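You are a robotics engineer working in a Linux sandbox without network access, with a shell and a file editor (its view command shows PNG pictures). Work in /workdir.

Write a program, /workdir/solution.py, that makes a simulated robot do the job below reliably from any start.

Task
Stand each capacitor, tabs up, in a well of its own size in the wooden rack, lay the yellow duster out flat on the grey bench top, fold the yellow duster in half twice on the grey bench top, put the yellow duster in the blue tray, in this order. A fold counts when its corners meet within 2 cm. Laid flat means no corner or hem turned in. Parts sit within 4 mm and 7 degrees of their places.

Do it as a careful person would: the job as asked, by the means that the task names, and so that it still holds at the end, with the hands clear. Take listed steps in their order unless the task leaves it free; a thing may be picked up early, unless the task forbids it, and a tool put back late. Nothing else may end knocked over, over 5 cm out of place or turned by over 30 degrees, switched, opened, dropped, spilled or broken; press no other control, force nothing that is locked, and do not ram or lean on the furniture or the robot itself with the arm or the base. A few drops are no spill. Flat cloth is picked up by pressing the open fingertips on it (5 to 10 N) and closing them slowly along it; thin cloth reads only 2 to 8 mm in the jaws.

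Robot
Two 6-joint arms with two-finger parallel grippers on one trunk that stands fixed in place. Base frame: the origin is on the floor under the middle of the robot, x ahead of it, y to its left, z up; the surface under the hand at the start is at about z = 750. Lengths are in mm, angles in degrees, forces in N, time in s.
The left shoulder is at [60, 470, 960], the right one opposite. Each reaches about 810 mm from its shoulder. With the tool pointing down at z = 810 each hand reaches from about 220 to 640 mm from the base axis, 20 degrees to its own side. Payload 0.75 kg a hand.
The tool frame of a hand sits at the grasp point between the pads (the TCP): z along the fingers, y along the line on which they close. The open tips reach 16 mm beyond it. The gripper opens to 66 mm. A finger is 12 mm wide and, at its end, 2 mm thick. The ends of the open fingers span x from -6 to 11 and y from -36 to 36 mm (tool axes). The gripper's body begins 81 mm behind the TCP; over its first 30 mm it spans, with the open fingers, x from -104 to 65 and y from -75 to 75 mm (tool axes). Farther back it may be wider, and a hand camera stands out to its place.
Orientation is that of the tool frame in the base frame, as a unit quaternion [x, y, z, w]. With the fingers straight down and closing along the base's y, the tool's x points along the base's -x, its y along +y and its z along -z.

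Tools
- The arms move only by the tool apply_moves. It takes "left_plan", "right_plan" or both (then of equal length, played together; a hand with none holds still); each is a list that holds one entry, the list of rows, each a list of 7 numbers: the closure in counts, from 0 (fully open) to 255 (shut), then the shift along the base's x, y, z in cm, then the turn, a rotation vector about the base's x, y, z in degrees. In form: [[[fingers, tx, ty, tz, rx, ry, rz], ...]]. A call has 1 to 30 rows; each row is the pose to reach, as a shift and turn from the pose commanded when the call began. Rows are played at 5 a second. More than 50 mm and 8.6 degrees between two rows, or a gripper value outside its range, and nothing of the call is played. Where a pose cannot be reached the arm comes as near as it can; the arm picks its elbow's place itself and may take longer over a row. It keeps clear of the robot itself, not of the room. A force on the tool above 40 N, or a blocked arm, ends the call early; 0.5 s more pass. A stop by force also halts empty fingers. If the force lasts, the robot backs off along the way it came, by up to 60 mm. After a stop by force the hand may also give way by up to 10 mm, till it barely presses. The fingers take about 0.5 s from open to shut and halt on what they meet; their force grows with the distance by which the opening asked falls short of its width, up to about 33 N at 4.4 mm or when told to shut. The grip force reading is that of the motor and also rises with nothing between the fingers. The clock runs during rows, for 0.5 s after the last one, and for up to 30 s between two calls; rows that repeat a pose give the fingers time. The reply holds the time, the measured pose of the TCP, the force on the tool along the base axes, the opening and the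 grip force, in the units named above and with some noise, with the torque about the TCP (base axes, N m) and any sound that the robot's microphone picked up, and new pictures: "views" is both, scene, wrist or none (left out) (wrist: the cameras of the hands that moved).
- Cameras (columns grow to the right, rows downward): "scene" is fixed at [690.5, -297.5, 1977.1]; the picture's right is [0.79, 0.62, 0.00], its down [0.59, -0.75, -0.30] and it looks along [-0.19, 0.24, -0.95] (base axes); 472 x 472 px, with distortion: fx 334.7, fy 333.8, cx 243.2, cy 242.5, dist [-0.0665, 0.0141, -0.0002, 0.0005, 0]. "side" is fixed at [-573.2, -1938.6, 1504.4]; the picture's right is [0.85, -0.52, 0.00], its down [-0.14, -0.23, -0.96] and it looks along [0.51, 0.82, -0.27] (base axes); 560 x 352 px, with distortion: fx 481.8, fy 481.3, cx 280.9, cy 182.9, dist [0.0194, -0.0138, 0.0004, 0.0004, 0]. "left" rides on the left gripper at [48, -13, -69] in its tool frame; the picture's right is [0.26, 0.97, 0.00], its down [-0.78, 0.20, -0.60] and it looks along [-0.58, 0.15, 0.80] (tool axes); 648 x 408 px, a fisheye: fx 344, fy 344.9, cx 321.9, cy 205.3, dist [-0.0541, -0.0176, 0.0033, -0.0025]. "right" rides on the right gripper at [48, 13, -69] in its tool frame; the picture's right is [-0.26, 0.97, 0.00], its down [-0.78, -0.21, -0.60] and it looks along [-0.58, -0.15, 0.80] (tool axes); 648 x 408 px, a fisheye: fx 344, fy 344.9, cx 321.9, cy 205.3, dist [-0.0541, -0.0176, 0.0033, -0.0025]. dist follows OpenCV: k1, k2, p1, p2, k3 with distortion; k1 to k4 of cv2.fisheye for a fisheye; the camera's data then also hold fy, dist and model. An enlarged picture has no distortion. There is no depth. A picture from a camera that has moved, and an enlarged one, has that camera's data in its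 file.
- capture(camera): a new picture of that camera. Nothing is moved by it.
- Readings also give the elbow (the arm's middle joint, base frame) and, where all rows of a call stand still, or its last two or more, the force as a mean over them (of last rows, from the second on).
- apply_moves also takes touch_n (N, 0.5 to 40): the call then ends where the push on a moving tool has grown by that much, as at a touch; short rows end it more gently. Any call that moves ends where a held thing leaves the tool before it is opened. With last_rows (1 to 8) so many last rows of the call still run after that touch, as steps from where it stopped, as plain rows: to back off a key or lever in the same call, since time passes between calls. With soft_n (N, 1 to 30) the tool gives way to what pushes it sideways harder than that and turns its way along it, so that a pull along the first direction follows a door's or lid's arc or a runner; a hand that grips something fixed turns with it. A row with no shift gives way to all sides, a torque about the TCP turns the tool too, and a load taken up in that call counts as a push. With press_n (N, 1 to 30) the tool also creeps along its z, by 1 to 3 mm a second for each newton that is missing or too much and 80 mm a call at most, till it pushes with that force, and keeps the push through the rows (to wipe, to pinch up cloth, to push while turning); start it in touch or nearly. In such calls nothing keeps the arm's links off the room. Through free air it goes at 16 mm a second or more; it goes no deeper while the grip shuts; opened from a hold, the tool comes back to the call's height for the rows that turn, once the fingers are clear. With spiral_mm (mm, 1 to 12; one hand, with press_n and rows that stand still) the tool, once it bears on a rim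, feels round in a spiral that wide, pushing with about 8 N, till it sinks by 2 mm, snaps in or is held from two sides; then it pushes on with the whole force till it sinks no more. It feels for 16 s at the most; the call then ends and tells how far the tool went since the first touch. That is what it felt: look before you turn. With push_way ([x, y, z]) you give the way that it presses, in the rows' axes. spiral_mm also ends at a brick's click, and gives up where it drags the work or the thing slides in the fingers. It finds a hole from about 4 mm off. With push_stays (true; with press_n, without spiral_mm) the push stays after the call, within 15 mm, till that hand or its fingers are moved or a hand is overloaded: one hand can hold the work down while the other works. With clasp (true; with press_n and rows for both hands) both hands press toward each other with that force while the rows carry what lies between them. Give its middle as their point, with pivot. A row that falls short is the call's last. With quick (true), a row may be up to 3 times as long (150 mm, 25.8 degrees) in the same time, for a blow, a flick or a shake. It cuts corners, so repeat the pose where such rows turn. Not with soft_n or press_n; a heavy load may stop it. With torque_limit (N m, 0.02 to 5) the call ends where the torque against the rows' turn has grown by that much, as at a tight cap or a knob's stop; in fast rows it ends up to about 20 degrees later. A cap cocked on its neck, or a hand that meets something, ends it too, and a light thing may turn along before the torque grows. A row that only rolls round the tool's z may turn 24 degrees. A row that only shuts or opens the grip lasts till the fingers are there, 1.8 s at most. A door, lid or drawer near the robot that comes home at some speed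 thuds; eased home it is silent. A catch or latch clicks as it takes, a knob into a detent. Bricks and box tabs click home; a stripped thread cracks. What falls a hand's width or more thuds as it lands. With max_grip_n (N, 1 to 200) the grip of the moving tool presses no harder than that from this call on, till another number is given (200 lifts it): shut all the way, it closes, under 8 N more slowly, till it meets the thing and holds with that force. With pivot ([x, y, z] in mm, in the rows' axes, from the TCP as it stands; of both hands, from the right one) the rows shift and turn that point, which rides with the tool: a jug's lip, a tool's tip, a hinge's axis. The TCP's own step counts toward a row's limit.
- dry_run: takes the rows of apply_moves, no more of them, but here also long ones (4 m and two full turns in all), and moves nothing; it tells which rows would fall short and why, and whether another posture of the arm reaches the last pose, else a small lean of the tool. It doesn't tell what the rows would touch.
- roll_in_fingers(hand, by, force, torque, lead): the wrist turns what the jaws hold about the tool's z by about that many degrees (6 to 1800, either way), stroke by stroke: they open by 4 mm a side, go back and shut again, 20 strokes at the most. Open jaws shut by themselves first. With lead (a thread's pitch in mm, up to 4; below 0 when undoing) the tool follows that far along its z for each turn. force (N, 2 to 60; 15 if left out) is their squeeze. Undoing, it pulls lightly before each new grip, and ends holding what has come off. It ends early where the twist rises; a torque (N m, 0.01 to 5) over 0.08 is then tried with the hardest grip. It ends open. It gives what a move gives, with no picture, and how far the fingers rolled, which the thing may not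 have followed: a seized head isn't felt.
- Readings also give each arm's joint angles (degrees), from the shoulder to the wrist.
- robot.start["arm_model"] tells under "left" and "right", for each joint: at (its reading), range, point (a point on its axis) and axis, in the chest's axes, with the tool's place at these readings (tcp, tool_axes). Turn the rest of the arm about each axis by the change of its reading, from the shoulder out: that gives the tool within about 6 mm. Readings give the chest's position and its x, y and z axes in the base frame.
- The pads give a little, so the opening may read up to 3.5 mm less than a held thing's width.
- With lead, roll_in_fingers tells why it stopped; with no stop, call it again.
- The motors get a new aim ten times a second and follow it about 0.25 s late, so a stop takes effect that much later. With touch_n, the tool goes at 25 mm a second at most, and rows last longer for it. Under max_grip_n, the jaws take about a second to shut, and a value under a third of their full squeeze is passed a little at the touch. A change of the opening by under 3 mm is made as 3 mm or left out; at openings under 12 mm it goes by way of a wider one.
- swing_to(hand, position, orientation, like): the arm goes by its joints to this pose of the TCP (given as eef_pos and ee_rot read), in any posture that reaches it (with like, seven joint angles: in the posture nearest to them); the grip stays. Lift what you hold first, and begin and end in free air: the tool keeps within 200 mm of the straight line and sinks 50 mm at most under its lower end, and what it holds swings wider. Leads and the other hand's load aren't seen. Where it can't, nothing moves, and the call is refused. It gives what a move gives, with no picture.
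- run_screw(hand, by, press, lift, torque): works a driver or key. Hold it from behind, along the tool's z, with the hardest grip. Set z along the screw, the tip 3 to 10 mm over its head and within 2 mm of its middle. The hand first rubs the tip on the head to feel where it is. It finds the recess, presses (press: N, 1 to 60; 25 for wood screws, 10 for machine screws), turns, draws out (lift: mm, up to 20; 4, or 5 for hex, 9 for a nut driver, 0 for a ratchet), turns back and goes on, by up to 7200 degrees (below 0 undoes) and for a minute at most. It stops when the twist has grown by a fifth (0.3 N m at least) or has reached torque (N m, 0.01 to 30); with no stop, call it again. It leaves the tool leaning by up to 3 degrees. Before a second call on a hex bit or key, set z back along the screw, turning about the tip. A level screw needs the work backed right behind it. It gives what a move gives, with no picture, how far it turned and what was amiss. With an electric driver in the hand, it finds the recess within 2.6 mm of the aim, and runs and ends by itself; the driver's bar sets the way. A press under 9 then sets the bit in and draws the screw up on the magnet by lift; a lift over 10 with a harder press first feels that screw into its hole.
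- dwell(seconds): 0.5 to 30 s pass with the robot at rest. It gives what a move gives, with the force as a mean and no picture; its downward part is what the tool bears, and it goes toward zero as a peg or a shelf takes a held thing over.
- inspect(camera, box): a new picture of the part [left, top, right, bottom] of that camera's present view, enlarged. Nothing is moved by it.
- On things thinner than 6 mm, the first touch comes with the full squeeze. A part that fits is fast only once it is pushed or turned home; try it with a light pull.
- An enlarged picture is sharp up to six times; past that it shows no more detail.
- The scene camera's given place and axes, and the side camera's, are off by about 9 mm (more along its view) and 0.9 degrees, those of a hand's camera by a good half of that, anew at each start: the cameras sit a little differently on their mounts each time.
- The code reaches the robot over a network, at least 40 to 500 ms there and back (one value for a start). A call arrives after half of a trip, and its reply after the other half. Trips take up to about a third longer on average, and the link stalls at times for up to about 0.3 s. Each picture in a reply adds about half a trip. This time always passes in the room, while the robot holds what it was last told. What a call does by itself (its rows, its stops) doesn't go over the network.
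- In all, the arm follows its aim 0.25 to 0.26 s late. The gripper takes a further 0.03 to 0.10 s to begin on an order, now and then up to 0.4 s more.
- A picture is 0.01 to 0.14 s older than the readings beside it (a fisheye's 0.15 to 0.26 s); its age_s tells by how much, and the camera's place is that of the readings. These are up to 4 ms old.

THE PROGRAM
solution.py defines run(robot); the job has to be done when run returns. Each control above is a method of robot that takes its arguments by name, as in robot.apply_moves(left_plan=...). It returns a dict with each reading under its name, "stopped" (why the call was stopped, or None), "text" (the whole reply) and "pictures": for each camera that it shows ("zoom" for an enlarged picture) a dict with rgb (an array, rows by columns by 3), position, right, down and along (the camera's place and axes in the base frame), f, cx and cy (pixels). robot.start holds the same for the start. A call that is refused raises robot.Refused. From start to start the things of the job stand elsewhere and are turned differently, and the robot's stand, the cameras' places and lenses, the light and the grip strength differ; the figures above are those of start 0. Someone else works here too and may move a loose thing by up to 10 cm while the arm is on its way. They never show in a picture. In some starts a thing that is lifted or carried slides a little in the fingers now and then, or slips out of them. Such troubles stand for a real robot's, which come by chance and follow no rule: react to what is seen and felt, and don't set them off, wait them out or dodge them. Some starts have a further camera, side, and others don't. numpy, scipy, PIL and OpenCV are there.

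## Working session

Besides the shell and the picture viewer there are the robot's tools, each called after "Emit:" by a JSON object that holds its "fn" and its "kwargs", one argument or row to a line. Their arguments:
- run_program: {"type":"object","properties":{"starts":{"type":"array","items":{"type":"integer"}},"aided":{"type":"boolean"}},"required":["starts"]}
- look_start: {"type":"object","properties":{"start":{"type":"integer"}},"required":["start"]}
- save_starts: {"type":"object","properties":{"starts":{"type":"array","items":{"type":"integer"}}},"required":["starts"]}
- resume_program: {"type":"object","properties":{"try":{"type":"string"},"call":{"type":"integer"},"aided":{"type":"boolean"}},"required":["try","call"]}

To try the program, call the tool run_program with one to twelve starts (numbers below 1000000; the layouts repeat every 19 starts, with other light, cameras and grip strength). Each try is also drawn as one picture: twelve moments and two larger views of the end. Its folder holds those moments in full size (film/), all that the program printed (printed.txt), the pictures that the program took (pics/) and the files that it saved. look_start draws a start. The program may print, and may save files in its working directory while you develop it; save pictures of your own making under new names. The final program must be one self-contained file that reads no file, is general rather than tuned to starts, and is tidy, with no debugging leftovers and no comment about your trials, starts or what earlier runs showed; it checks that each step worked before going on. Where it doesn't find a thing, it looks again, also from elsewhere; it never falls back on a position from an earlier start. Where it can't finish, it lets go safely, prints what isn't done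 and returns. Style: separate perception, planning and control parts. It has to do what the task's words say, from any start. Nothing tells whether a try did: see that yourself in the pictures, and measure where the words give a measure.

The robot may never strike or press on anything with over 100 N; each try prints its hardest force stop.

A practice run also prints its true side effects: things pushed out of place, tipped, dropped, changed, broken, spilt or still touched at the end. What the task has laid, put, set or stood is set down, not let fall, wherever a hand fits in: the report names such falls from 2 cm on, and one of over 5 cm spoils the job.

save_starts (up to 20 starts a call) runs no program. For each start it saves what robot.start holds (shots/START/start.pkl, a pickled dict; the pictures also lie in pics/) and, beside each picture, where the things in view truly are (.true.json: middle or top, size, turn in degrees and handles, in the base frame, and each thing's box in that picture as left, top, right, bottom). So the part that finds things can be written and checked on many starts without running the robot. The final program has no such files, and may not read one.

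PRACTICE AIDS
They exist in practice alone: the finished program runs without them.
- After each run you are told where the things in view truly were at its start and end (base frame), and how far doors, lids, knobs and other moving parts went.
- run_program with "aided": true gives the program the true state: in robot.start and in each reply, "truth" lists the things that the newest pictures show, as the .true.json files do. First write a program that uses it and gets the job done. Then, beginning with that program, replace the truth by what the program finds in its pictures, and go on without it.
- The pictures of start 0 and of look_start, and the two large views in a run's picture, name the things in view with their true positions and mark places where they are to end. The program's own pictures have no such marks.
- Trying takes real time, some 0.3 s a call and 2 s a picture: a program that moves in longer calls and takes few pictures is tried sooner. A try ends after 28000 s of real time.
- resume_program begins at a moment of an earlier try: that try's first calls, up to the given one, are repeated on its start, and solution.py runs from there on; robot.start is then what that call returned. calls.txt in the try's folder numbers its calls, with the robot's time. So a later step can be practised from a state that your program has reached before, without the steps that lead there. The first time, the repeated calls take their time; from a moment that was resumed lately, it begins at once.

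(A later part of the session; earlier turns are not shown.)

Emit:
{"fn": "run_program", "kwargs": {
  "starts": [21,27,29,30,35,36,37,34,31,20,23,32],
  "aided": true
}}

```text
start 21: the program crashed; ended at 26 s after 15 calls; force stops 0; side effects: none; picture: runs/121_start21/film.png
truly, at the start (base frame, mm): wooden capacitor rack middle [529.0, 415.0, 764.0], turned -71.0 degrees; blue capacitor middle [303.0, 346.0, 782.0], turned -97.0 degrees; blue capacitor middle [398.0, 595.0, 782.0], turned -109.0 degrees; white capacitor middle [394.0, 196.0, 785.0], turned -81.0 degrees; white capacitor middle [272.0, 499.0, 785.0], turned -80.0 degrees; silver capacitor middle [282.0, 592.0, 789.0], turned -65.0 degrees; silver capacitor middle [291.0, 295.0, 789.0], turned -98.0 degrees; black capacitor middle [383.0, 474.0, 793.0], turned -109.0 degrees; black capacitor middle [378.0, 267.0, 793.0], turned -96.0 degrees; yellow duster middle [381.0, 66.0, 768.0], its own corners [[467.0, 90.0, 751.0], [519.0, 37.0, 763.0], [248.0, 75.0, 752.0], [349.0, 164.0, 751.0]], 26% lying open; grey bench top top [550.0, 115.0, 750.0], turned 90.0 degrees; duster tray top [400.0, -250.0, 754.0], turned -90.0 degrees; blue tray middle [400.0, -250.0, 765.0], turned -90.0 degrees
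truly, at the end (base frame, mm): wooden capacitor rack middle [529.0, 415.0, 764.0], turned -71.0 degrees; blue capacitor middle [303.0, 346.0, 782.0], turned -97.0 degrees; blue capacitor middle [398.0, 595.0, 782.0], turned -109.0 degrees; white capacitor middle [394.0, 196.0, 785.0], turned -81.0 degrees; white capacitor middle [272.0, 499.0, 785.0], turned -80.0 degrees; silver capacitor middle [282.0, 592.0, 789.0], turned -65.0 degrees; silver capacitor middle [291.0, 295.0, 789.0], turned -98.0 degrees; black capacitor middle [383.0, 474.0, 793.0], turned -109.0 degrees; black capacitor middle [378.0, 267.0, 793.0], turned -96.0 degrees; yellow duster middle [381.0, 66.0, 768.0], its own corners [[467.0, 90.0, 751.0], [519.0, 37.0, 763.0], [248.0, 75.0, 752.0], [349.0, 164.0, 751.0]], 26% lying open; grey bench top top [550.0, 115.0, 750.0], turned 90.0 degrees; duster tray top [400.0, -250.0, 754.0], turned -90.0 degrees; blue tray middle [400.0, -250.0, 765.0], turned -90.0 degrees; wire brush middle [330.0, -750.0, 770.0], turned 160.0 degrees
Traceback (most recent call last):
  File "solution.py", line 3368, in run
    hs('END'); save('end')
    ~~^^^^^^^
  File "solution.py", line 3272, in hs
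    c=tc(True); t=np.zeros(3) if ref is None else ref.tip; d=c-t
  File "solution.py", line 3246, in tc
    return carry(E['T'],np.array(SPY.truth['yellow duster']['own_corners']))
                 ^
NameError: name 'E' is not defined

start 27: the program ran to its end; ended at 847 s after 463 calls; force stops 0; side effects: none; picture: runs/121_start27/film.png
truly, at the start (base frame, mm): wooden capacitor rack middle [565.0, 333.0, 764.0], turned -87.0 degrees; blue capacitor middle [370.0, 325.0, 782.0], turned -102.0 degrees; blue capacitor middle [276.0, 503.0, 782.0], turned -90.0 degrees; white capacitor middle [415.0, 191.0, 785.0], turned -70.0 degrees; white capacitor middle [398.0, 487.0, 785.0], turned -71.0 degrees; silver capacitor middle [404.0, 584.0, 789.0], turned -82.0 degrees; silver capacitor middle [282.0, 274.0, 789.0], turned -54.0 degrees; black capacitor middle [466.0, 519.0, 793.0], turned -85.0 degrees; black capacitor middle [349.0, 210.0, 793.0], turned -56.0 degrees; yellow duster middle [381.0, 66.0, 768.0], its own corners [[467.0, 90.0, 751.0], [519.0, 37.0, 763.0], [248.0, 75.0, 752.0], [349.0, 164.0, 751.0]], 26% lying open; grey bench top top [550.0, 115.0, 750.0], turned 90.0 degrees; duster tray top [400.0, -250.0, 754.0], turned -90.0 degrees; blue tray middle [400.0, -250.0, 765.0], turned -90.0 degrees
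truly, at the end (base frame, mm): wooden capacitor rack middle [565.0, 333.0, 764.0], turned -87.0 degrees; blue capacitor middle [597.0, 423.0, 790.0], turned -92.0 degrees; blue capacitor middle [538.0, 420.0, 790.0], turned -91.0 degrees; white capacitor middle [600.0, 369.0, 793.0], turned -60.0 degrees; white capacitor middle [541.0, 367.0, 793.0], turned -85.0 degrees; silver capacitor middle [544.0, 308.0, 797.0], turned 13.0 degrees; silver capacitor middle [603.0, 311.0, 797.0], turned -35.0 degrees; black capacitor middle [605.0, 249.0, 801.0], turned -85.0 degrees; black capacitor middle [547.0, 246.0, 801.0], turned -46.0 degrees; yellow duster middle [397.0, -252.0, 758.0], its own corners [[301.0, -184.0, 761.0], [302.0, -188.0, 755.0], [301.0, -186.0, 757.0], [307.0, -176.0, 758.0]], 27% lying open; grey bench top top [550.0, 115.0, 750.0], turned 90.0 degrees; duster tray top [400.0, -250.0, 754.0], turned -90.0 degrees; blue tray middle [400.0, -250.0, 765.0], turned -90.0 degrees; wire brush middle [330.0, -750.0, 770.0], turned 160.0 degrees

start 29: the program ran to its end; ended at 648 s after 380 calls; force stops 0; side effects: none; picture: runs/121_start29/film.png
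truly, at the start (base frame, mm): wooden capacitor rack middle [543.0, 396.0, 764.0], turned -104.0 degrees; blue capacitor middle [366.0, 269.0, 782.0], turned -74.0 degrees; blue capacitor middle [428.0, 604.0, 782.0], turned -96.0 degrees; white capacitor middle [337.0, 369.0, 785.0], turned -73.0 degrees; white capacitor middle [274.0, 465.0, 785.0], turned -102.0 degrees; silver capacitor middle [297.0, 543.0, 789.0], turned -63.0 degrees; silver capacitor middle [408.0, 390.0, 789.0], turned -90.0 degrees; black capacitor middle [343.0, 469.0, 793.0], turned -111.0 degrees; black capacitor middle [289.0, 273.0, 793.0], turned -110.0 degrees; yellow duster middle [381.0, 66.0, 768.0], its own corners [[467.0, 90.0, 751.0], [519.0, 37.0, 763.0], [248.0, 75.0, 752.0], [349.0, 164.0, 751.0]], 26% lying open; grey bench top top [550.0, 115.0, 750.0], turned 90.0 degrees; duster tray top [400.0, -250.0, 754.0], turned -90.0 degrees; blue tray middle [400.0, -250.0, 765.0], turned -90.0 degrees
truly, at the end (base frame, mm): wooden capacitor rack middle [543.0, 397.0, 764.0], turned -104.0 degrees; blue capacitor middle [601.0, 473.0, 790.0], turned -53.0 degrees; blue capacitor middle [542.0, 487.0, 790.0], turned -6.0 degrees; white capacitor middle [586.0, 421.0, 793.0], turned -73.0 degrees; white capacitor middle [531.0, 435.0, 793.0], turned -102.0 degrees; silver capacitor middle [515.0, 379.0, 797.0], turned -84.0 degrees; silver capacitor middle [572.0, 364.0, 797.0], turned -90.0 degrees; black capacitor middle [557.0, 305.0, 801.0], turned -121.0 degrees; black capacitor middle [501.0, 318.0, 801.0], turned -100.0 degrees; yellow duster middle [393.0, -252.0, 758.0], its own corners [[302.0, -181.0, 759.0], [298.0, -180.0, 755.0], [293.0, -187.0, 755.0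], [300.0, -184.0, 759.0]], 27% lying open; grey bench top top [550.0, 115.0, 750.0], turned 90.0 degrees; duster tray top [400.0, -250.0, 754.0], turned -90.0 degrees; blue tray middle [400.0, -250.0, 765.0], turned -90.0 degrees; wire brush middle [330.0, -750.0, 770.0], turned 160.0 degrees

start 30: the program ran to its end; ended at 1201 s after 626 calls; force stops 0; side effects: duster is still touched; picture: runs/121_start30/film.png
truly, at the start (base frame, mm): wooden capacitor rack middle [512.0, 438.0, 764.0], turned -109.0 degrees; blue capacitor middle [361.0, 271.0, 782.0], turned -94.0 degrees; blue capacitor middle [267.0, 436.0, 782.0], turned -102.0 degrees; white capacitor middle [403.0, 197.0, 785.0], turned -95.0 degrees; white capacitor middle [352.0, 365.0, 785.0], turned -89.0 degrees; silver capacitor middle [278.0, 544.0, 789.0], turned -77.0 degrees; silver capacitor middle [298.0, 347.0, 789.0], turned -95.0 degrees; black capacitor middle [371.0, 455.0, 793.0], turned -102.0 degrees; black capacitor middle [315.0, 209.0, 793.0], turned -92.0 degrees; yellow duster middle [381.0, 66.0, 768.0], its own corners [[467.0, 90.0, 751.0], [519.0, 37.0, 763.0], [248.0, 75.0, 752.0], [349.0, 164.0, 751.0]], 26% lying open; grey bench top top [550.0, 115.0, 750.0], turned 90.0 degrees; duster tray top [400.0, -250.0, 754.0], turned -90.0 degrees; blue tray middle [400.0, -250.0, 765.0], turned -90.0 degrees; leaflet middle [763.0, 325.0, 883.0], turned -89.0 degrees
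truly, at the end (base frame, mm): wooden capacitor rack middle [512.0, 438.0, 764.0], turned -109.0 degrees; blue capacitor middle [575.0, 509.0, 790.0], turned -85.0 degrees; blue capacitor middle [520.0, 529.0, 790.0], turned -102.0 degrees; white capacitor middle [503.0, 477.0, 793.0], turned -85.0 degrees; white capacitor middle [558.0, 458.0, 793.0], turned -79.0 degrees; silver capacitor middle [484.0, 422.0, 797.0], turned -88.0 degrees; silver capacitor middle [539.0, 403.0, 797.0], turned -105.0 degrees; black capacitor middle [519.0, 344.0, 801.0], turned -113.0 degrees; black capacitor middle [464.0, 364.0, 801.0], turned -82.0 degrees; yellow duster middle [405.0, -8.0, 1191.0], its own corners [[447.0, -32.0, 970.0], [429.0, -85.0, 1076.0], [405.0, -6.0, 1361.0], [402.0, 62.0, 1173.0]], 10% lying open; grey bench top top [550.0, 115.0, 750.0], turned 90.0 degrees; duster tray top [400.0, -250.0, 754.0], turned -90.0 degrees

start 35: the program ran to its end; ended at 883 s after 505 calls; force stops 0; side effects: none; picture: runs/121_start35/film.png
truly, at the start (base frame, mm): wooden capacitor rack middle [515.0, 363.0, 764.0], turned -81.0 degrees; blue capacitor middle [275.0, 370.0, 782.0], turned -64.0 degrees; blue capacitor middle [292.0, 529.0, 782.0], turned -69.0 degrees; white capacitor middle [370.0, 330.0, 785.0], turned -91.0 degrees; white capacitor middle [283.0, 451.0, 785.0], turned -115.0 degrees; silver capacitor middle [406.0, 594.0, 789.0], turned -74.0 degrees; silver capacitor middle [395.0, 415.0, 789.0], turned -105.0 degrees; black capacitor middle [366.0, 488.0, 793.0], turned -109.0 degrees; black capacitor middle [300.0, 235.0, 793.0], turned -125.0 degrees; yellow duster middle [381.0, 66.0, 768.0], its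 own corners [[467.0, 90.0, 751.0], [519.0, 37.0, 763.0], [248.0, 75.0, 752.0], [349.0, 164.0, 751.0]], 26% lying open; grey bench top top [550.0, 115.0, 750.0], turned 90.0 degrees; duster tray top [400.0, -250.0, 754.0], turned -90.0 degrees; blue tray middle [400.0, -250.0, 765.0], turned -90.0 degrees
truly, at the end (base frame, mm): wooden capacitor rack middle [515.0, 363.0, 764.0], turned -81.0 degrees; blue capacitor middle [536.0, 455.0, 790.0], turned -53.0 degrees; blue capacitor middle [479.0, 446.0, 790.0], turned -79.0 degrees; white capacitor middle [545.0, 403.0, 793.0], turned -80.0 degrees; white capacitor middle [488.0, 392.0, 793.0], turned -115.0 degrees; silver capacitor middle [497.0, 335.0, 797.0], turned 16.0 degrees; silver capacitor middle [554.0, 345.0, 797.0], turned -115.0 degrees; black capacitor middle [565.0, 283.0, 801.0], turned -119.0 degrees; black capacitor middle [508.0, 274.0, 801.0], turned -116.0 degrees; yellow duster middle [394.0, -247.0, 758.0], its own corners [[298.0, -181.0, 755.0], [301.0, -180.0, 760.0], [304.0, -178.0, 758.0], [299.0, -175.0, 757.0]], 26% lying open; grey bench top top [550.0, 115.0, 750.0], turned 90.0 degrees; duster tray top [400.0, -250.0, 754.0], turned -90.0 degrees; blue tray middle [400.0, -250.0, 765.0], turned -90.0 degrees; wire brush middle [330.0, -750.0, 770.0], turned 160.0 degrees

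start 36: the program ran to its end; ended at 1201 s after 671 calls; force stops 1, the hardest at 40 N; side effects: duster is still touched; picture: runs/121_start36/film.png
truly, at the start (base frame, mm): wooden capacitor rack middle [556.0, 330.0, 764.0], turned -70.0 degrees; blue capacitor middle [293.0, 407.0, 782.0], turned -58.0 degrees; blue capacitor middle [470.0, 566.0, 782.0], turned -95.0 degrees; white capacitor middle [385.0, 200.0, 785.0], turned -102.0 degrees; white capacitor middle [395.0, 424.0, 785.0], turned -127.0 degrees; silver capacitor middle [303.0, 542.0, 789.0], turned -97.0 degrees; silver capacitor middle [414.0, 344.0, 789.0], turned -85.0 degrees; black capacitor middle [414.0, 518.0, 793.0], turned -60.0 degrees; black capacitor middle [321.0, 260.0, 793.0], turned -62.0 degrees; yellow duster middle [381.0, 66.0, 768.0], its own corners [[467.0, 90.0, 751.0], [519.0, 37.0, 763.0], [248.0, 75.0, 752.0], [349.0, 164.0, 751.0]], 26% lying open; grey bench top top [550.0, 115.0, 750.0], turned 90.0 degrees; duster tray top [400.0, -250.0, 754.0], turned -90.0 degrees; blue tray middle [400.0, -250.0, 765.0], turned -90.0 degrees; leaflet middle [778.0, 401.0, 883.0], turned -90.0 degrees
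truly, at the end (base frame, mm): wooden capacitor rack middle [554.0, 331.0, 764.0], turned -70.0 degrees; blue capacitor middle [505.0, 406.0, 790.0], turned -45.0 degrees; blue capacitor middle [559.0, 426.0, 790.0], turned -67.0 degrees; white capacitor middle [522.0, 356.0, 793.0], turned -92.0 degrees; white capacitor middle [577.0, 375.0, 793.0], turned -117.0 degrees; silver capacitor middle [542.0, 300.0, 797.0], turned -86.0 degrees; black capacitor middle [618.0, 262.0, 801.0], turned -80.0 degrees; black capacitor middle [563.0, 242.0, 801.0], turned -52.0 degrees; yellow duster middle [390.0, -19.0, 1151.0], its own corners [[351.0, 2.0, 1160.0], [414.0, 8.0, 1372.0], [373.0, -23.0, 1010.0], [391.0, 3.0, 933.0]], 12% lying open; grey bench top top [550.0, 115.0, 750.0], turned 90.0 degrees; duster tray top [400.0, -250.0, 754.0], turned -90.0 degrees; leaflet middle [778.0, 401.0, 883.0], turned -90.0 degrees; blue tray middle [400.0, -250.0, 765.0], turned -90.0 degrees

start 37: the program ran to its end; ended at 1201 s after 634 calls; force stops 0; side effects: duster tray was pushed out of place; duster is still touched; picture: runs/121_start37/film.png
truly, at the start (base frame, mm): wooden capacitor rack middle [554.0, 444.0, 764.0], turned -103.0 degrees; blue capacitor middle [348.0, 418.0, 782.0], turned -113.0 degrees; blue capacitor middle [390.0, 550.0, 782.0], turned -106.0 degrees; white capacitor middle [302.0, 195.0, 785.0], turned -75.0 degrees; white capacitor middle [336.0, 368.0, 785.0], turned -90.0 degrees; silver capacitor middle [291.0, 552.0, 789.0], turned -115.0 degrees; silver capacitor middle [405.0, 375.0, 789.0], turned -97.0 degrees; black capacitor middle [401.0, 474.0, 793.0], turned -106.0 degrees; black capacitor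 middle [377.0, 214.0, 793.0], turned -74.0 degrees; yellow duster middle [381.0, 66.0, 768.0], its own corners [[467.0, 90.0, 751.0], [519.0, 37.0, 763.0], [248.0, 75.0, 752.0], [349.0, 164.0, 751.0]], 26% lying open; grey bench top top [550.0, 115.0, 750.0], turned 90.0 degrees; duster tray top [400.0, -250.0, 754.0], turned -90.0 degrees; blue tray middle [400.0, -250.0, 765.0], turned -90.0 degrees
truly, at the end (base frame, mm): wooden capacitor rack middle [553.0, 445.0, 764.0], turned -103.0 degrees; blue capacitor middle [551.0, 536.0, 790.0], turned -153.0 degrees; blue capacitor middle [607.0, 523.0, 790.0], turned -116.0 degrees; white capacitor middle [540.0, 482.0, 793.0], turned -58.0 degrees; white capacitor middle [596.0, 469.0, 793.0], turned -89.0 degrees; silver capacitor middle [527.0, 426.0, 797.0], turned -125.0 degrees; silver capacitor middle [583.0, 413.0, 797.0], turned -97.0 degrees; black capacitor middle [569.0, 353.0, 801.0], turned -116.0 degrees; black capacitor middle [512.0, 365.0, 801.0], turned -64.0 degrees; yellow duster middle [497.0, 15.0, 763.0], its own corners [[411.0, -113.0, 755.0], [306.0, -19.0, 763.0], [644.0, -59.0, 761.0], [648.0, 136.0, 760.0]], 44% lying open; grey bench top top [550.0, 115.0, 750.0], turned 90.0 degrees; duster tray top [468.0, -173.0, 754.0], turned -125.0 degrees; blue tray middle [468.0, -173.0, 765.0], turned -125.0 degrees; leaflet middle [784.0, 385.0, 883.0], turned -90.0 degrees

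start 34: the program ran to its end; ended at 1201 s after 683 calls; force stops 0; side effects: duster is still touched; picture: runs/121_start34/film.png
truly, at the start (base frame, mm): wooden capacitor rack middle [529.0, 408.0, 764.0], turned -92.0 degrees; blue capacitor middle [318.0, 341.0, 782.0], turned -113.0 degrees; blue capacitor middle [539.0, 603.0, 782.0], turned -85.0 degrees; white capacitor middle [414.0, 258.0, 785.0], turned -59.0 degrees; white capacitor middle [310.0, 454.0, 785.0], turned -103.0 degrees; silver capacitor middle [391.0, 600.0, 789.0], turned -82.0 degrees; silver capacitor middle [387.0, 397.0, 789.0], turned -82.0 degrees; black capacitor middle [381.0, 466.0, 793.0], turned -100.0 degrees; black capacitor middle [354.0, 288.0, 793.0], turned -90.0 degrees; yellow duster middle [431.0, 66.0, 768.0], its own corners [[517.0, 90.0, 751.0], [569.0, 37.0, 763.0], [298.0, 75.0, 752.0], [399.0, 164.0, 751.0]], 26% lying open; grey bench top top [600.0, 115.0, 750.0], turned 90.0 degrees; duster tray top [450.0, -250.0, 754.0], turned -90.0 degrees; blue tray middle [450.0, -250.0, 765.0], turned -90.0 degrees; leaflet middle [731.0, 383.0, 883.0], turned -86.0 degrees
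truly, at the end (base frame, mm): wooden capacitor rack middle [529.0, 408.0, 764.0], turned -92.0 degrees; blue capacitor middle [511.0, 497.0, 790.0], turned -102.0 degrees; blue capacitor middle [569.0, 494.0, 790.0], turned -84.0 degrees; white capacitor middle [568.0, 440.0, 793.0], turned -40.0 degrees; white capacitor middle [508.0, 443.0, 793.0], turned -103.0 degrees; silver capacitor middle [507.0, 384.0, 797.0], turned 8.0 degrees; silver capacitor middle [564.0, 382.0, 797.0], turned -72.0 degrees; black capacitor middle [562.0, 321.0, 801.0], turned -111.0 degrees; black capacitor middle [504.0, 323.0, 801.0], turned -81.0 degrees; yellow duster middle [350.0, 13.0, 765.0], its own corners [[275.0, 224.0, 791.0], [511.0, 88.0, 785.0], [282.0, -207.0, 768.0], [474.0, -68.0, 755.0]], 52% lying open; grey bench top top [600.0, 115.0, 750.0], turned 90.0 degrees; duster tray top [365.0, -36.0, 754.0], turned -78.0 degrees; blue tray middle [365.0, -36.0, 765.0], turned -78.0 degrees

start 31: the program ran to its end; ended at 792 s after 464 calls; force stops 0; side effects: none; picture: runs/121_start31/film.png
truly, at the start (base frame, mm): wooden capacitor rack middle [529.0, 356.0, 764.0], turned -83.0 degrees; blue capacitor middle [412.0, 289.0, 782.0], turned -74.0 degrees; blue capacitor middle [514.0, 599.0, 782.0], turned -84.0 degrees; white capacitor middle [423.0, 190.0, 785.0], turned -120.0 degrees; white capacitor middle [311.0, 485.0, 785.0], turned -92.0 degrees; silver capacitor middle [454.0, 554.0, 789.0], turned -80.0 degrees; silver capacitor middle [379.0, 416.0, 789.0], turned -67.0 degrees; black capacitor middle [515.0, 536.0, 793.0], turned -84.0 degrees; black capacitor middle [325.0, 222.0, 793.0], turned -107.0 degrees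; yellow duster middle [431.0, 66.0, 768.0], its own corners [[517.0, 90.0, 751.0], [569.0, 37.0, 763.0], [298.0, 75.0, 752.0], [399.0, 164.0, 751.0]], 26% lying open; grey bench top top [600.0, 115.0, 750.0], turned 90.0 degrees; duster tray top [450.0, -250.0, 754.0], turned -90.0 degrees; blue tray middle [450.0, -250.0, 765.0], turned -90.0 degrees
truly, at the end (base frame, mm): wooden capacitor rack middle [528.0, 356.0, 764.0], turned -82.0 degrees; blue capacitor middle [552.0, 448.0, 790.0], turned -64.0 degrees; blue capacitor middle [494.0, 440.0, 790.0], turned 6.0 degrees; white capacitor middle [558.0, 394.0, 793.0], turned -101.0 degrees; white capacitor middle [501.0, 387.0, 793.0], turned -93.0 degrees; silver capacitor middle [509.0, 329.0, 797.0], turned -89.0 degrees; silver capacitor middle [569.0, 337.0, 797.0], turned -76.0 degrees; black capacitor middle [577.0, 276.0, 801.0], turned -93.0 degrees; black capacitor middle [519.0, 268.0, 801.0], turned -96.0 degrees; yellow duster middle [438.0, -249.0, 758.0], its own corners [[343.0, -180.0, 760.0], [341.0, -181.0, 759.0], [338.0, -186.0, 755.0], [343.0, -186.0, 761.0]], 26% lying open; grey bench top top [600.0, 115.0, 750.0], turned 90.0 degrees; duster tray top [450.0, -250.0, 754.0], turned -90.0 degrees; blue tray middle [450.0, -250.0, 765.0], turned -90.0 degrees; wire brush middle [380.0, -750.0, 770.0], turned 160.0 degrees; steel motor plate middle [120.0, -750.0, 753.0], turned 90.0 degrees

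start 20: the program ran to its end; ended at 1154 s after 551 calls; force stops 0; side effects: none; picture: runs/121_start20/film.png
truly, at the start (base frame, mm): wooden capacitor rack middle [519.0, 317.0, 764.0], turned -86.0 degrees; blue capacitor middle [372.0, 293.0, 782.0], turned -69.0 degrees; blue capacitor middle [309.0, 418.0, 782.0], turned -52.0 degrees; white capacitor middle [394.0, 191.0, 785.0], turned -83.0 degrees; white capacitor middle [328.0, 498.0, 785.0], turned -104.0 degrees; silver capacitor middle [346.0, 572.0, 789.0], turned -108.0 degrees; silver capacitor middle [380.0, 386.0, 789.0], turned -75.0 degrees; black capacitor middle [495.0, 546.0, 793.0], turned -108.0 degrees; black capacitor middle [304.0, 315.0, 793.0], turned -78.0 degrees; yellow duster middle [431.0, 66.0, 768.0], its own corners [[517.0, 90.0, 751.0], [569.0, 37.0, 763.0], [298.0, 75.0, 752.0], [399.0, 164.0, 751.0]], 26% lying open; grey bench top top [600.0, 115.0, 750.0], turned 90.0 degrees; duster tray top [450.0, -250.0, 754.0], turned -90.0 degrees; blue tray middle [450.0, -250.0, 765.0], turned -90.0 degrees
truly, at the end (base frame, mm): wooden capacitor rack middle [520.0, 316.0, 764.0], turned -86.0 degrees; blue capacitor middle [550.0, 407.0, 790.0], turned -58.0 degrees; blue capacitor middle [492.0, 402.0, 790.0], turned -42.0 degrees; white capacitor middle [554.0, 353.0, 793.0], turned -62.0 degrees; white capacitor middle [496.0, 348.0, 793.0], turned -115.0 degrees; silver capacitor middle [501.0, 291.0, 797.0], turned -58.0 degrees; silver capacitor middle [559.0, 295.0, 797.0], turned -75.0 degrees; black capacitor middle [506.0, 229.0, 801.0], turned -118.0 degrees; black capacitor middle [564.0, 233.0, 801.0], turned -68.0 degrees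; yellow duster middle [449.0, -250.0, 758.0], its own corners [[359.0, -177.0, 759.0], [357.0, -182.0, 758.0], [353.0, -185.0, 755.0], [358.0, -179.0, 760.0]], 27% lying open; grey bench top top [600.0, 115.0, 750.0], turned 90.0 degrees; duster tray top [451.0, -253.0, 754.0], turned -89.0 degrees; blue tray middle [451.0, -253.0, 765.0], turned -89.0 degrees; wire brush middle [380.0, -750.0, 770.0], turned 160.0 degrees; steel motor plate middle [120.0, -750.0, 753.0], turned 90.0 degrees

start 23: the program ran to its end; ended at 1203 s after 602 calls; force stops 0; side effects: duster is still touched; picture: runs/121_start23/film.png
truly, at the start (base frame, mm): wooden capacitor rack middle [592.0, 443.0, 764.0], turned -109.0 degrees; blue capacitor middle [464.0, 357.0, 782.0], turned -85.0 degrees; blue capacitor middle [425.0, 556.0, 782.0], turned -105.0 degrees; white capacitor middle [538.0, 246.0, 785.0], turned -58.0 degrees; white capacitor middle [292.0, 479.0, 785.0], turned -106.0 degrees; silver capacitor middle [343.0, 559.0, 789.0], turned -96.0 degrees; silver capacitor middle [393.0, 395.0, 789.0], turned -127.0 degrees; black capacitor middle [408.0, 467.0, 793.0], turned -75.0 degrees; black capacitor middle [298.0, 262.0, 793.0], turned -104.0 degrees; yellow duster middle [431.0, 66.0, 768.0], its own corners [[517.0, 90.0, 751.0], [569.0, 37.0, 763.0], [298.0, 75.0, 752.0], [399.0, 164.0, 751.0]], 26% lying open; grey bench top top [600.0, 115.0, 750.0], turned 90.0 degrees; duster tray top [450.0, -250.0, 754.0], turned -90.0 degrees; blue tray middle [450.0, -250.0, 765.0], turned -90.0 degrees
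truly, at the end (base frame, mm): wooden capacitor rack middle [592.0, 443.0, 764.0], turned -109.0 degrees; blue capacitor middle [656.0, 514.0, 790.0], turned -75.0 degrees; blue capacitor middle [601.0, 533.0, 790.0], turned -105.0 degrees; white capacitor middle [638.0, 464.0, 793.0], turned -58.0 degrees; white capacitor middle [583.0, 483.0, 793.0], turned -116.0 degrees; silver capacitor middle [563.0, 428.0, 797.0], turned -66.0 degrees; silver capacitor middle [619.0, 408.0, 797.0], turned -117.0 degrees; black capacitor middle [598.0, 350.0, 801.0], turned -85.0 degrees; black capacitor middle [543.0, 369.0, 801.0], turned -94.0 degrees; yellow duster middle [342.0, 21.0, 763.0], its own corners [[270.0, 237.0, 792.0], [465.0, 108.0, 754.0], [288.0, -171.0, 860.0], [486.0, -62.0, 768.0]], 50% lying open; grey bench top top [600.0, 115.0, 750.0], turned 90.0 degrees; duster tray top [450.0, -250.0, 754.0], turned -90.0 degrees; blue tray middle [450.0, -250.0, 765.0], turned -90.0 degrees

start 32: the program ran to its end; ended at 1063 s after 577 calls; force stops 0; side effects: none; picture: runs/121_start32/film.png
truly, at the start (base frame, mm): wooden capacitor rack middle [621.0, 366.0, 764.0], turned -72.0 degrees; blue capacitor middle [427.0, 353.0, 782.0], turned -123.0 degrees; blue capacitor middle [353.0, 551.0, 782.0], turned -109.0 degrees; white capacitor middle [352.0, 221.0, 785.0], turned -55.0 degrees; white capacitor middle [349.0, 462.0, 785.0], turned -62.0 degrees; silver capacitor middle [417.0, 456.0, 789.0], turned -81.0 degrees; silver capacitor middle [478.0, 445.0, 789.0], turned -80.0 degrees; black capacitor middle [476.0, 505.0, 793.0], turned -93.0 degrees; black capacitor middle [310.0, 282.0, 793.0], turned -96.0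 degrees; yellow duster middle [431.0, 66.0, 768.0], its own corners [[517.0, 90.0, 751.0], [569.0, 37.0, 763.0], [298.0, 75.0, 752.0], [399.0, 164.0, 751.0]], 26% lying open; grey bench top top [600.0, 115.0, 750.0], turned 90.0 degrees; duster tray top [450.0, -250.0, 754.0], turned -90.0 degrees; blue tray middle [450.0, -250.0, 765.0], turned -90.0 degrees
truly, at the end (base frame, mm): wooden capacitor rack middle [620.0, 367.0, 764.0], turned -72.0 degrees; blue capacitor middle [627.0, 461.0, 790.0], turned -112.0 degrees; blue capacitor middle [572.0, 444.0, 790.0], turned -109.0 degrees; white capacitor middle [589.0, 393.0, 793.0], turned -25.0 degrees; white capacitor middle [645.0, 410.0, 793.0], turned -63.0 degrees; silver capacitor middle [607.0, 338.0, 797.0], turned -88.0 degrees; silver capacitor middle [662.0, 356.0, 797.0], turned -89.0 degrees; black capacitor middle [682.0, 296.0, 801.0], turned -73.0 degrees; black capacitor middle [627.0, 278.0, 801.0], turned -106.0 degrees; yellow duster middle [444.0, -256.0, 758.0], its own corners [[335.0, -216.0, 764.0], [354.0, -183.0, 757.0], [356.0, -179.0, 758.0], [356.0, -176.0, 766.0]], 27% lying open; grey bench top top [600.0, 115.0, 750.0], turned 90.0 degrees; duster tray top [450.0, -250.0, 754.0], turned -90.0 degrees; blue tray middle [450.0, -250.0, 765.0], turned -90.0 degrees; wire brush middle [380.0, -750.0, 770.0], turned 160.0 degrees; steel motor plate middle [120.0, -750.0, 753.0], turned 90.0 degrees
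```

```bash
cd /workdir; cat lg.sh; cat runs/121_start21/log.txt | tail -20; for s in 27 29 30 35 36 37 34 31 20 23 32; do echo "== $s"; grep -E "^(#|Laying|DONE|GAVE|Fold)" runs/121_start$s/log.txt | cut -c1-170 | grep -vE "shut|pinch_up|fold_away|fold_rightward|draw_into" ; done
```

```text
#!/bin/bash
# lg.sh run : compact log
date; cut -c1-${2:-210} runs/$1/log.txt | sed 's/ gf [0-9.]* F \[[^]]*\]//g; s/ stopped None//; s/  */ /g'
Looking round again: the scene camera does not show the rack.
Looking round again: the scene camera does not show the rack.
Looking round again: the scene camera does not show the rack.
GAVE UP the robot could not be calibrated on the rack
== 27
DONE
== 29
DONE
== 30
Laying the duster out anew: its outline is not as it should be.
GAVE UP time
== 35
DONE
== 36
GAVE UP time
== 37
GAVE UP time
== 34
GAVE UP time
== 31
DONE
== 20
DONE
== 23
Laying the duster out anew: its outline is not as it should be.
GAVE UP time
== 32
DONE
```

```bash
cd /workdir; cat runs/121_start21/log.txt; cat src/j_survey.py; ls runs/121_start21 runs/121_start21/pics
```

```text
Looking round again: the scene camera does not show the rack.
Looking round again: the scene camera does not show the rack.
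Looking round again: the scene camera does not show the rack.
GAVE UP the robot could not be calibrated on the rack


# ======================================================================================================
# The job: looking round
# ======================================================================================================

def hidden_by_arms(rig, view):
    return np.any([view.covered_by(solid) for arm in rig.arms for solid in arm_solids(arm.model, arm.joints)], 0)


def hand_view(rig, arm):
    """A picture from a hand's camera and the mask of what its fingers hide."""
    view = rig.look(arm)
    return view, hidden_by_fingers(view, arm.pose, arm.opening)


def rack_points(rack, margin=15.0):
    return carry(rack, box_corners(RACK_SIZE + 2 * margin))


def find_furniture(rig, room):
    scene = rig.overview()
    room.bench = find_bench(scene)
    room.card = find_card(scene, room.bench)
    room.tray = find_tray(scene, level_pose(500, 0, BENCH_Z + TRAY_SIZE[2], 0), 400, 88)


def rack_from_above(rig, room):
    """Finds the rack with the scene camera; gives the picture and its mask."""
    view = rig.overview()
    rough = search_rack(view, level_pose(520, 200, RACK_TOP_Z, -np.pi / 2), 320, 88, hidden_by_arms(rig, view))
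    view = rig.overview(rack_points(rough, 25))
    hidden = hidden_by_arms(rig, view)
    room.place_rack(search_rack(view, rough, 12, 4, hidden))
    hidden |= hidden_by_capacitors(room.capacitors, view)
    sighting = fit_rack(view, room.rack, level=True, hidden=hidden)
    if sighting is not None and sighting.sure:
        room.place_rack(sighting.pose)
    return view, hidden


def scene_shot(rig, room):
    view, hidden = rack_from_above(rig, room)
    sighting = fit_rack(view, room.rack, level=False, hidden=hidden)
    if sighting is None or not sighting.sure:
        raise Trouble('the scene camera does not show the rack')
    return RackShot.of(None, None, inverse(rig.scene_pose) @ sighting.pose, sighting.information)


def follow_furniture(rig, room, view):
    """Finds the tray and the rack anew if this picture of the scene camera shows them elsewhere."""
    tray = find_tray(view, room.tray, 120, 32)
    if tray is not None and separation(tray, room.tray)[0] > 6:
        room.tray = tray
    if separation(search_rack(view, room.rack, 120, 32, hidden_by_arms(rig, view)), room.rack)[0] > 12:
        rack_from_above(rig, room)


def photograph_rack(rig, room, arm, ways):
    """Takes one hand round the rack; gives its shots of the rack, and each whole picture with the joints behind it."""
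    shots, pictures = [], []
    for pose in survey_poses(room, arm.model, ways):
        rig.go(arm, pose)
        view, hidden = hand_view(rig, arm)
        pictures.append((view, arm.joints))
        rough = aim_at_rack(view, room.rack, hidden)
        if np.linalg.norm(view.position - rough[:3, 3]) > 350:
            view = rig.look(arm, rack_points(rough))
        for _ in range(2):
            sighting = fit_rack(view, rough, level=False, hidden=hidden_by_fingers(view, arm.pose, arm.opening))
            if sighting is not None and sighting.support > 150 and sighting.share > 0.65:
                shots.append(RackShot.of(arm.model, arm.joints, inverse(arm.pose @ arm.model.seat) @ sighting.pose, sighting.information))
                break
            rough = rough if sighting is None else sighting.pose
    return shots, pictures


def calibrate_on_rack(rig, room):
    """Calibrates both arms and the scene camera, in stages; gives the left hand's views."""
    rig.move({arm: [resting_pose(arm.side)] for arm in rig.arms})
    find_furniture(rig, room)
    shots, pictures, fingers = [scene_shot(rig, room)], {arm: [] for arm in rig.arms}, {}
    for side, ways in SURVEY_STAGES:
        arm = getattr(rig, side)
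        if arm is rig.right:
            rig.go(rig.left, lifted(rig.left.pose, max(0.0, 960 - rig.left.position[2])), resting_pose('left'))
        new_shots, new_pictures = photograph_rack(rig, room, arm, ways)
        if len(new_shots) < len(ways) / 2:
            raise Trouble(f'the {side} hand does not see the rack')
        shots, pictures[arm] = shots + new_shots, pictures[arm] + new_pictures
        views = [view.placed(arm.model.mount) for view, _ in pictures[arm]]
        fingers[arm.model] = (views[0], find_fingertips(views))
        rig.scene_pose, room.rack, trusted = calibrate(shots, fingers, rig.scene_given, room.rack)
        if not trusted[0] or trusted.mean() < 0.75:
            raise Trouble('the cameras do not agree on the rack')
        if ways is SURVEY_STAGES[0][1]:
            find_furniture(rig, room)
    rig.go(rig.right, resting_pose('right'))
    rack = room.rack
    rack_from_above(rig, room)
    if separation(rack, room.rack)[0] > 3:
        raise Trouble('the rack has been moved')
    find_furniture(rig, room)
    model = rig.left.model
    return [view.placed(model.tool(joints) @ model.seat) for view, joints in pictures[rig.left]]


def survey(rig):
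    """Finds the fixed things and calibrates the robot; gives the room and the left hand's views of it."""
    room = Room()
    for _ in range(3):
        try:
            return room, calibrate_on_rack(rig, room)
        except Trouble as trouble:
            print(f'Looking round again: {trouble}.')
    raise Trouble('the robot could not be calibrated on the rack')
runs/121_start21:
calls.txt
film
film.png
log.txt
pics
printed.txt
solution.py

runs/121_start21/pics:
000_left.json
000_left.png
000_right.json
000_right.png
000_scene.json
000_scene.png
000_side.json
000_side.png
005_scene.json
005_scene.png
006_scene.json
006_scene.png
007_zoom.json
007_zoom.png
009_scene.json
009_scene.png
010_scene.json
010_scene.png
011_zoom.json
011_zoom.png
013_scene.json
013_scene.png
014_scene.json
014_scene.png
015_zoom.json
015_zoom.png
016_scene.json
016_scene.png
```

```bash
cd /workdir; ./lg.sh 121_start37 190 | grep -vE "carry_capacitor|sight_standing|next_transfer|stand_in_well" | tail -150
```

```text
Taking the duster up anew: the duster is not in the fingers.
 release call 319 t 560.1 
 put_down call 319 t 560.1 L[258, 501, 1024] 66.0 R[297, -73, 821] 30.4
 follow_furniture call 321 t 563.6 ([402, -254], [559, 441])
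 look_at_duster call 322 t 563.6 area 32.6 frame [319, 156] [485, 50]/0.23/2 [445, 157]/0.13/3 truth [[402, -11, 776], [289, -113, 751], [449, -34, 778], [459, 129, 751]] spread 296
 lies_flat call 322 t 563.6 False
 far_corner_touches call 322 t 563.6 None
 first_touch call 322 t 563.6 left [254, -80] yaw -161 lean 5
 pinch_up call 330 t 583.9 L[252, -80, 766] 2.5 R[278, -440, 1004] 30.4
 hang_up call 333 t 597.2 L[395, 38, 1379] 2.2 R[332, -108, 950] 66.0
 lowest_tip call 339 t 603.0 [385, 3, 960] truth [385, 4, 959]
 lowest_grip call 339 t 603.0 (36, [382, -1, 979], 127)
 take_lowest_corner call 342 t 608.6 L[395, 38, 1380] 2.2 R[369, 15, 976] 1.6
 hold_level call 343 t 612.8 L[472, 237, 1059] 2.2 R[473, -139, 1060] 1.6
 look_at_duster call 348 t 617.9 area 44.9 frame [218, 371] [466, 115]/0.95/1 [436, -1]/0.89/1 [306, -146]/-0.05/2 truth [[467, 115, 751], [285, 214, 754], [437, -2, 751], [286, -174, 863]]
 apex_touch call 348 t 617.9 right [405, 14] yaw 42 lean 20
 release call 350 t 621.4 
 drift [-4. 11. 0.] cost 0.012
 aim call 353 t 627.2 (True, ['right [401, 25] yaw 42 lean 20'])
 pinch_up call 359 t 641.7 L[284, 199, 778] 2.2 R[404, 29, 764] 2.8
 pinch_apex call 359 t 641.7 ('right', 'keeper', None)
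 release call 361 t 644.5 
 hang_up call 365 t 660.3 L[332, 135, 952] 66.0 R[396, -12, 1380] 2.8
 lowest_tip call 371 t 666.1 [404, 20, 934] truth [407, 23, 929]
 lowest_grip call 371 t 666.1 (12, [399, 13, 953], 68)
 take_lowest_corner call 374 t 673.6 L[408, -7, 951] 1.6 R[395, -12, 1380] 2.8
 hold_level call 375 t 679.2 L[473, 246, 1059] 1.6 R[473, -151, 1060] 2.8
 look_at_duster call 380 t 684.5 area 55.5 frame [235, 367] [491, -75]/0.95/2 [293, -178]/0.13/1 truth [[271, 238, 792], [445, 72, 751], [286, -190, 810], [491, -74, 751]] spread 429
 apex_touch call 380 t 684.5 left [456, -79] yaw -61 lean 32
 release call 382 t 688.1 
 drift [ 4. -6. 0.] cost 0.025
 aim call 384 t 691.7 (True, ['left [460, -85] yaw -61 lean 32'])
 pinch_up call 390 t 703.3 L[464, -89, 771] 1.9 R[285, -176, 825] 2.8
 pinch_apex call 390 t 703.3 ('left', 'keeper', 'right')
STATE 02_take_by_short_edge call 390 t 703.3 real 1638
 raise_edge call 391 t 708.7 L[266, 123, 1151] 1.6 R[267, -67, 1148] 2.8
 * raise_edge call 392 [[229, 131, 764], [229, -93, 831], [279, -81, 1151], [285, 129, 1138]] L[266, 123, 1151] 1.6 R[267, -67, 1148] 2.8
 # hang x [187, 182, 221, 224] y [148, -105, -80, 130] z [762, 831, 1146, 1138] spread 448 1.6 2.8 top 
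 end ['left [638, 120] yaw -12 lean 36', 'right [638, -66] yaw 12 lean 39']
 open_pleats call 400 t 728.6 L[625, 134, 802] 43.7 R[618, -78, 793] 44.0
 # laid x [266, 327, 656, 660] y [156, -122, -79, 149] z [751, 767, 754, 751] spread 456 43.7 44.0 top 
 follow_furniture call 403 t 733.2 ([402, -254], [559, 441])
 look_at_duster call 404 t 733.2 area 95.9 frame [393, 290] [264, 156]/0.95/2 [658, 150]/0.95/2 [321, -129]/0.86/4 truth [[266, 156, 751], [327, -122, 767], [656, -79, 754], [660, 149, 751]
 overhang call 404 t 733.2 -70
 drag call 409 t 744.8 L[622, 153, 800] 39.7 R[618, -95, 794] 40.0
 follow_furniture call 411 t 749.1 ([402, -254], [559, 441])
 look_at_duster call 412 t 749.1 area 97.3 frame [396, 289] [271, 157]/0.95/2 [667, 141]/0.92/1 [320, -129]/0.84/5 truth [[272, 157, 751], [327, -121, 767], [666, -91, 763], [669, 141, 751]
 overhang call 412 t 749.1 -74
 lay_away call 412 t 749.1 L[258, 500, 1023] 39.7 R[278, -440, 1005] 40.0
 lies_flat call 412 t 749.1 False
 far_corner_touches call 412 t 749.1 None
 first_touch call 412 t 749.1 left [288, 122] yaw -358 lean 5
 pinch_up call 421 t 770.4 L[290, 123, 765] 1.9 R[278, -440, 1005] 40.0
 hang_up call 424 t 783.1 L[395, 41, 1382] 1.9 R[331, -106, 954] 66.0
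 lowest_tip call 430 t 788.9 [360, 19, 985] truth [360, 20, 984]
 lowest_grip call 430 t 788.9 (30, [367, 22, 1004], 100)
 lowest_tip call 441 t 805.4 [372, -3, 977] truth [372, 2, 977]
 lowest_grip call 441 t 805.4 (27, [377, 3, 996], 129)
 take_lowest_corner call 444 t 813.0 L[396, 37, 1379] 1.9 R[362, 19, 995] 1.6
 hold_level call 445 t 817.3 L[474, 228, 1058] 1.9 R[473, -130, 1057] 1.6
 look_at_duster call 450 t 822.7 area 44.9 frame [202, 354] [495, -68]/0.95/2 [285, -127]/-0.03/1 truth [[271, 204, 770], [473, 87, 751], [276, -186, 842], [496, -68, 755]] spread 397
 apex_touch call 450 t 822.7 left [461, -75] yaw -56 lean 32
 release call 452 t 827.0 
 drift [ 2. -5. 0.] cost 0.010
 aim call 455 t 833.3 (True, ['left [463, -80] yaw -56 lean 32'])
 pinch_up call 461 t 848.5 L[468, -83, 769] 1.9 R[281, -176, 821] 1.6
 pinch_apex call 461 t 848.5 ('left', 'keeper', None)
 release call 463 t 851.3 
 hang_up call 467 t 867.1 L[396, 39, 1380] 1.6 R[333, -107, 949] 65.7
 lowest_tip call 473 t 873.0 [349, 59, 938] truth [334, 47, 942]
 lowest_grip call 473 t 873.0 (23, [353, 55, 957], 75)
 take_lowest_corner call 476 t 879.4 L[395, 39, 1381] 1.6 R[360, 76, 952] 1.6
 hold_level call 477 t 884.7 L[474, 248, 1062] 1.6 R[473, -154, 1060] 1.6
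 look_at_duster call 482 t 890.3 area 58.2 frame [236, 406] [451, 38]/0.91/4 [484, -97]/0.91/1 truth [[486, -99, 754], [276, -216, 857], [451, 38, 759], [286, 188, 754]] spread 417
 apex_touch call 482 t 890.3 right [420, 52] yaw 44 lean 20
 release call 484 t 893.8 
 drift [ 3. 0. 0.] cost 0.018
 aim call 486 t 896.8 (True, ['right [423, 52] yaw 44 lean 20'])
 pinch_up call 493 t 908.1 L[286, 193, 776] 1.6 R[421, 56, 763] 2.5
 pinch_apex call 493 t 908.1 ('right', 'keeper', 'left')
STATE 03_take_by_short_edge call 493 t 908.1 real 2033
 raise_edge call 494 t 913.0 L[265, 123, 1151] 1.6 R[267, -70, 1152] 2.5
 * raise_edge call 495 [[307, 100, 764], [277, -150, 813], [282, -66, 1163], [283, 116, 1136]] L[265, 123, 1151] 1.6 R[267, -70, 1152] 2.5
 # hang x [223, 193, 220, 221] y [110, -121, -67, 117] z [761, 809, 1163, 1135] spread 439 1.6 2.5 top 
 end ['left [638, 120] yaw -12 lean 36', 'right [638, -66] yaw 12 lean 39']
 open_pleats call 503 t 933.1 L[629, 144, 800] 44.0 R[625, -94, 791] 43.7
 # laid x [262, 289, 664, 634] y [81, -129, -117, 100] z [751, 766, 751, 751] spread 448 44.0 43.7 top 
 follow_furniture call 506 t 937.7 ([402, -254], [559, 441])
 look_at_duster call 507 t 937.7 area 97.8 frame [396, 259] [662, -119]/0.91/1 [275, -135]/0.84/8 [254, 113]/0.40/3 [644, 134]/0.31/4 truth [[262, 81, 751], [289, -129, 766], [664, -117, 75
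 overhang call 507 t 937.7 -62
 drag call 512 t 950.0 L[624, 144, 801] 39.7 R[626, -104, 795] 39.7
 follow_furniture call 514 t 954.2 ([402, -254], [559, 441])
 look_at_duster call 515 t 954.2 area 99.7 frame [395, 261] [676, -96]/0.93/1 [258, 113]/0.43/4 [651, 159]/0.36/5 truth [[267, 80, 751], [297, -128, 766], [678, -94, 751], [637, 125, 751]] 
 overhang call 515 t 954.2 -66
 lay_away call 515 t 954.2 L[259, 500, 1025] 39.7 R[278, -440, 1004] 39.7
 lies_flat call 515 t 954.2 False
 far_corner_touches call 515 t 954.2 None
 first_touch call 515 t 954.2 left [280, 82] yaw -348 lean 5
 pinch_up call 522 t 973.7 L[284, 81, 766] 2.5 R[278, -440, 1005] 39.7
 hang_up call 525 t 986.6 L[394, 39, 1383] 2.5 R[329, -106, 959] 65.7
 lowest_tip call 531 t 992.4 [369, -18, 997] truth [369, -16, 996]
 lowest_grip call 531 t 992.4 (65, [375, -22, 1016], 133)
 take_lowest_corner call 534 t 997.7 L[394, 39, 1382] 2.5 R[359, -7, 1015] 1.9
 hold_level call 535 t 1002.1 L[394, 220, 1100] 2.5 R[394, -124, 1099] 1.9
 hang_up call 539 t 1013.5 L[335, 135, 952] 65.7 R[397, -10, 1378] 1.9
 lowest_tip call 545 t 1019.2 [461, -25, 950] truth [460, -25, 946]
 lowest_grip call 545 t 1019.2 (19, [462, -23, 969], 64)
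 take_lowest_corner call 548 t 1026.8 L[470, -42, 965] 1.6 R[397, -10, 1379] 1.9
 hold_level call 549 t 1031.6 L[474, 243, 1060] 1.6 R[474, -148, 1057] 1.9
 look_at_duster call 554 t 1036.8 area 42.5 frame [212, 366] [518, -40]/0.75/3 truth [[272, 231, 779], [402, 94, 759], [275, -189, 819], [516, -38, 751]] spread 422
 apex_touch call 554 t 1036.8 left [485, -52] yaw -49 lean 29
 release call 556 t 1041.1 
 drift None cost 0.050
 aim call 559 t 1047.5 (False, ['left [485, -52] yaw -49 lean 29'])
 look_at_duster call 564 t 1052.3 area 45.6 frame [223, 416] [509, -58]/0.72/3 [277, -161]/0.13/2 [306, -191]/0.04/0 truth [[293, 226, 760], [398, 80, 759], [270, -173, 817], [508, -55, 751
 apex_touch call 564 t 1052.3 left [476, -69] yaw -49 lean 32
 drift [ 5. -2. 0.] cost 0.030
 aim call 566 t 1058.1 (True, ['left [481, -71] yaw -49 lean 32'])
 pinch_up call 572 t 1073.0 L[483, -73, 766] 1.9 R[283, -176, 825] 1.9
 pinch_apex call 572 t 1073.0 ('left', 'keeper', None)
 release call 574 t 1075.8 
 hang_up call 578 t 1091.0 L[397, 40, 1380] 1.9 R[333, -107, 949] 65.7
 lowest_tip call 584 t 1096.8 [377, 46, 939] truth [372, 22, 946]
 lowest_grip call 584 t 1096.8 (21, [376, 45, 958], 123)
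 take_lowest_corner call 587 t 1102.4 L[396, 40, 1381] 1.9 R[364, 63, 952] 1.9
 hold_level call 588 t 1107.8 L[474, 249, 1063] 1.9 R[473, -153, 1062] 1.6
 look_at_duster call 593 t 1113.3 area 45.7 frame [197, 381] [311, -191]/0.28/0 truth [[424, -90, 751], [286, -202, 856], [389, 12, 751], [287, 208, 757]] spread 422
 apex_touch call 593 t 1113.3 None
 pinch_apex call 593 t 1113.3 (None, 'keeper', 'left')
 release call 595 t 1116.7 
 hang_up call 599 t 1132.2 L[395, 37, 1379] 1.9 R[329, -110, 953] 65.7
 lowest_tip call 605 t 1137.9 [364, -23, 921] truth [367, -16, 918]
 lowest_grip call 605 t 1137.9 (36, [372, -17, 940], 134)
 take_lowest_corner call 608 t 1144.1 L[395, 38, 1379] 1.9 R[358, -2, 937] 1.2
 hold_level call 609 t 1149.8 L[475, 255, 1064] 1.6 R[474, -159, 1061] 1.2
 look_at_duster call 614 t 1155.2 area 51.5 frame [205, 401] [427, 108]/0.88/1 [455, -96]/0.83/2 truth [[458, -95, 760], [274, -225, 845], [428, 109, 751], [287, 221, 758]] spread 455
 apex_touch call 614 t 1155.2 right [393, 110] yaw 65 lean 29
 release call 616 t 1158.8 
 drift [-1. 4. 0.] cost 0.004
 aim call 618 t 1162.0 (True, ['right [392, 114] yaw 65 lean 29'])
 pinch_up call 624 t 1176.9 L[285, 206, 777] 1.6 R[393, 117, 764] 2.2
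 pinch_apex call 624 t 1176.9 ('right', 'keeper', 'left')
STATE 04_take_by_short_edge call 624 t 1176.9 real 2584
 raise_edge call 625 t 1182.4 L[265, 122, 1152] 1.6 R[266, -68, 1153] 1.9
 * raise_edge call 626 [[304, -102, 934], [255, -48, 786], [276, -66, 1154], [287, 126, 1150]] L[265, 122, 1152] 1.6 R[266, -68, 1153] 1.9
 # hang x [211, 186, 215, 226] y [-126, -10, -65, 127] z [920, 787, 1152, 1148] spread 389 1.6 1.9 top 
 end ['left [638, 120] yaw -12 lean 36', 'right [638, -66] yaw 12 lean 39']
GAVE UP time
 # END x [414, 310, 647, 652] y [-116, -21, -63, 132] z [755, 763, 761, 760] spread 375 44.6 44.3 top 
STATE end call 634 t 1200.8 real 2670
```

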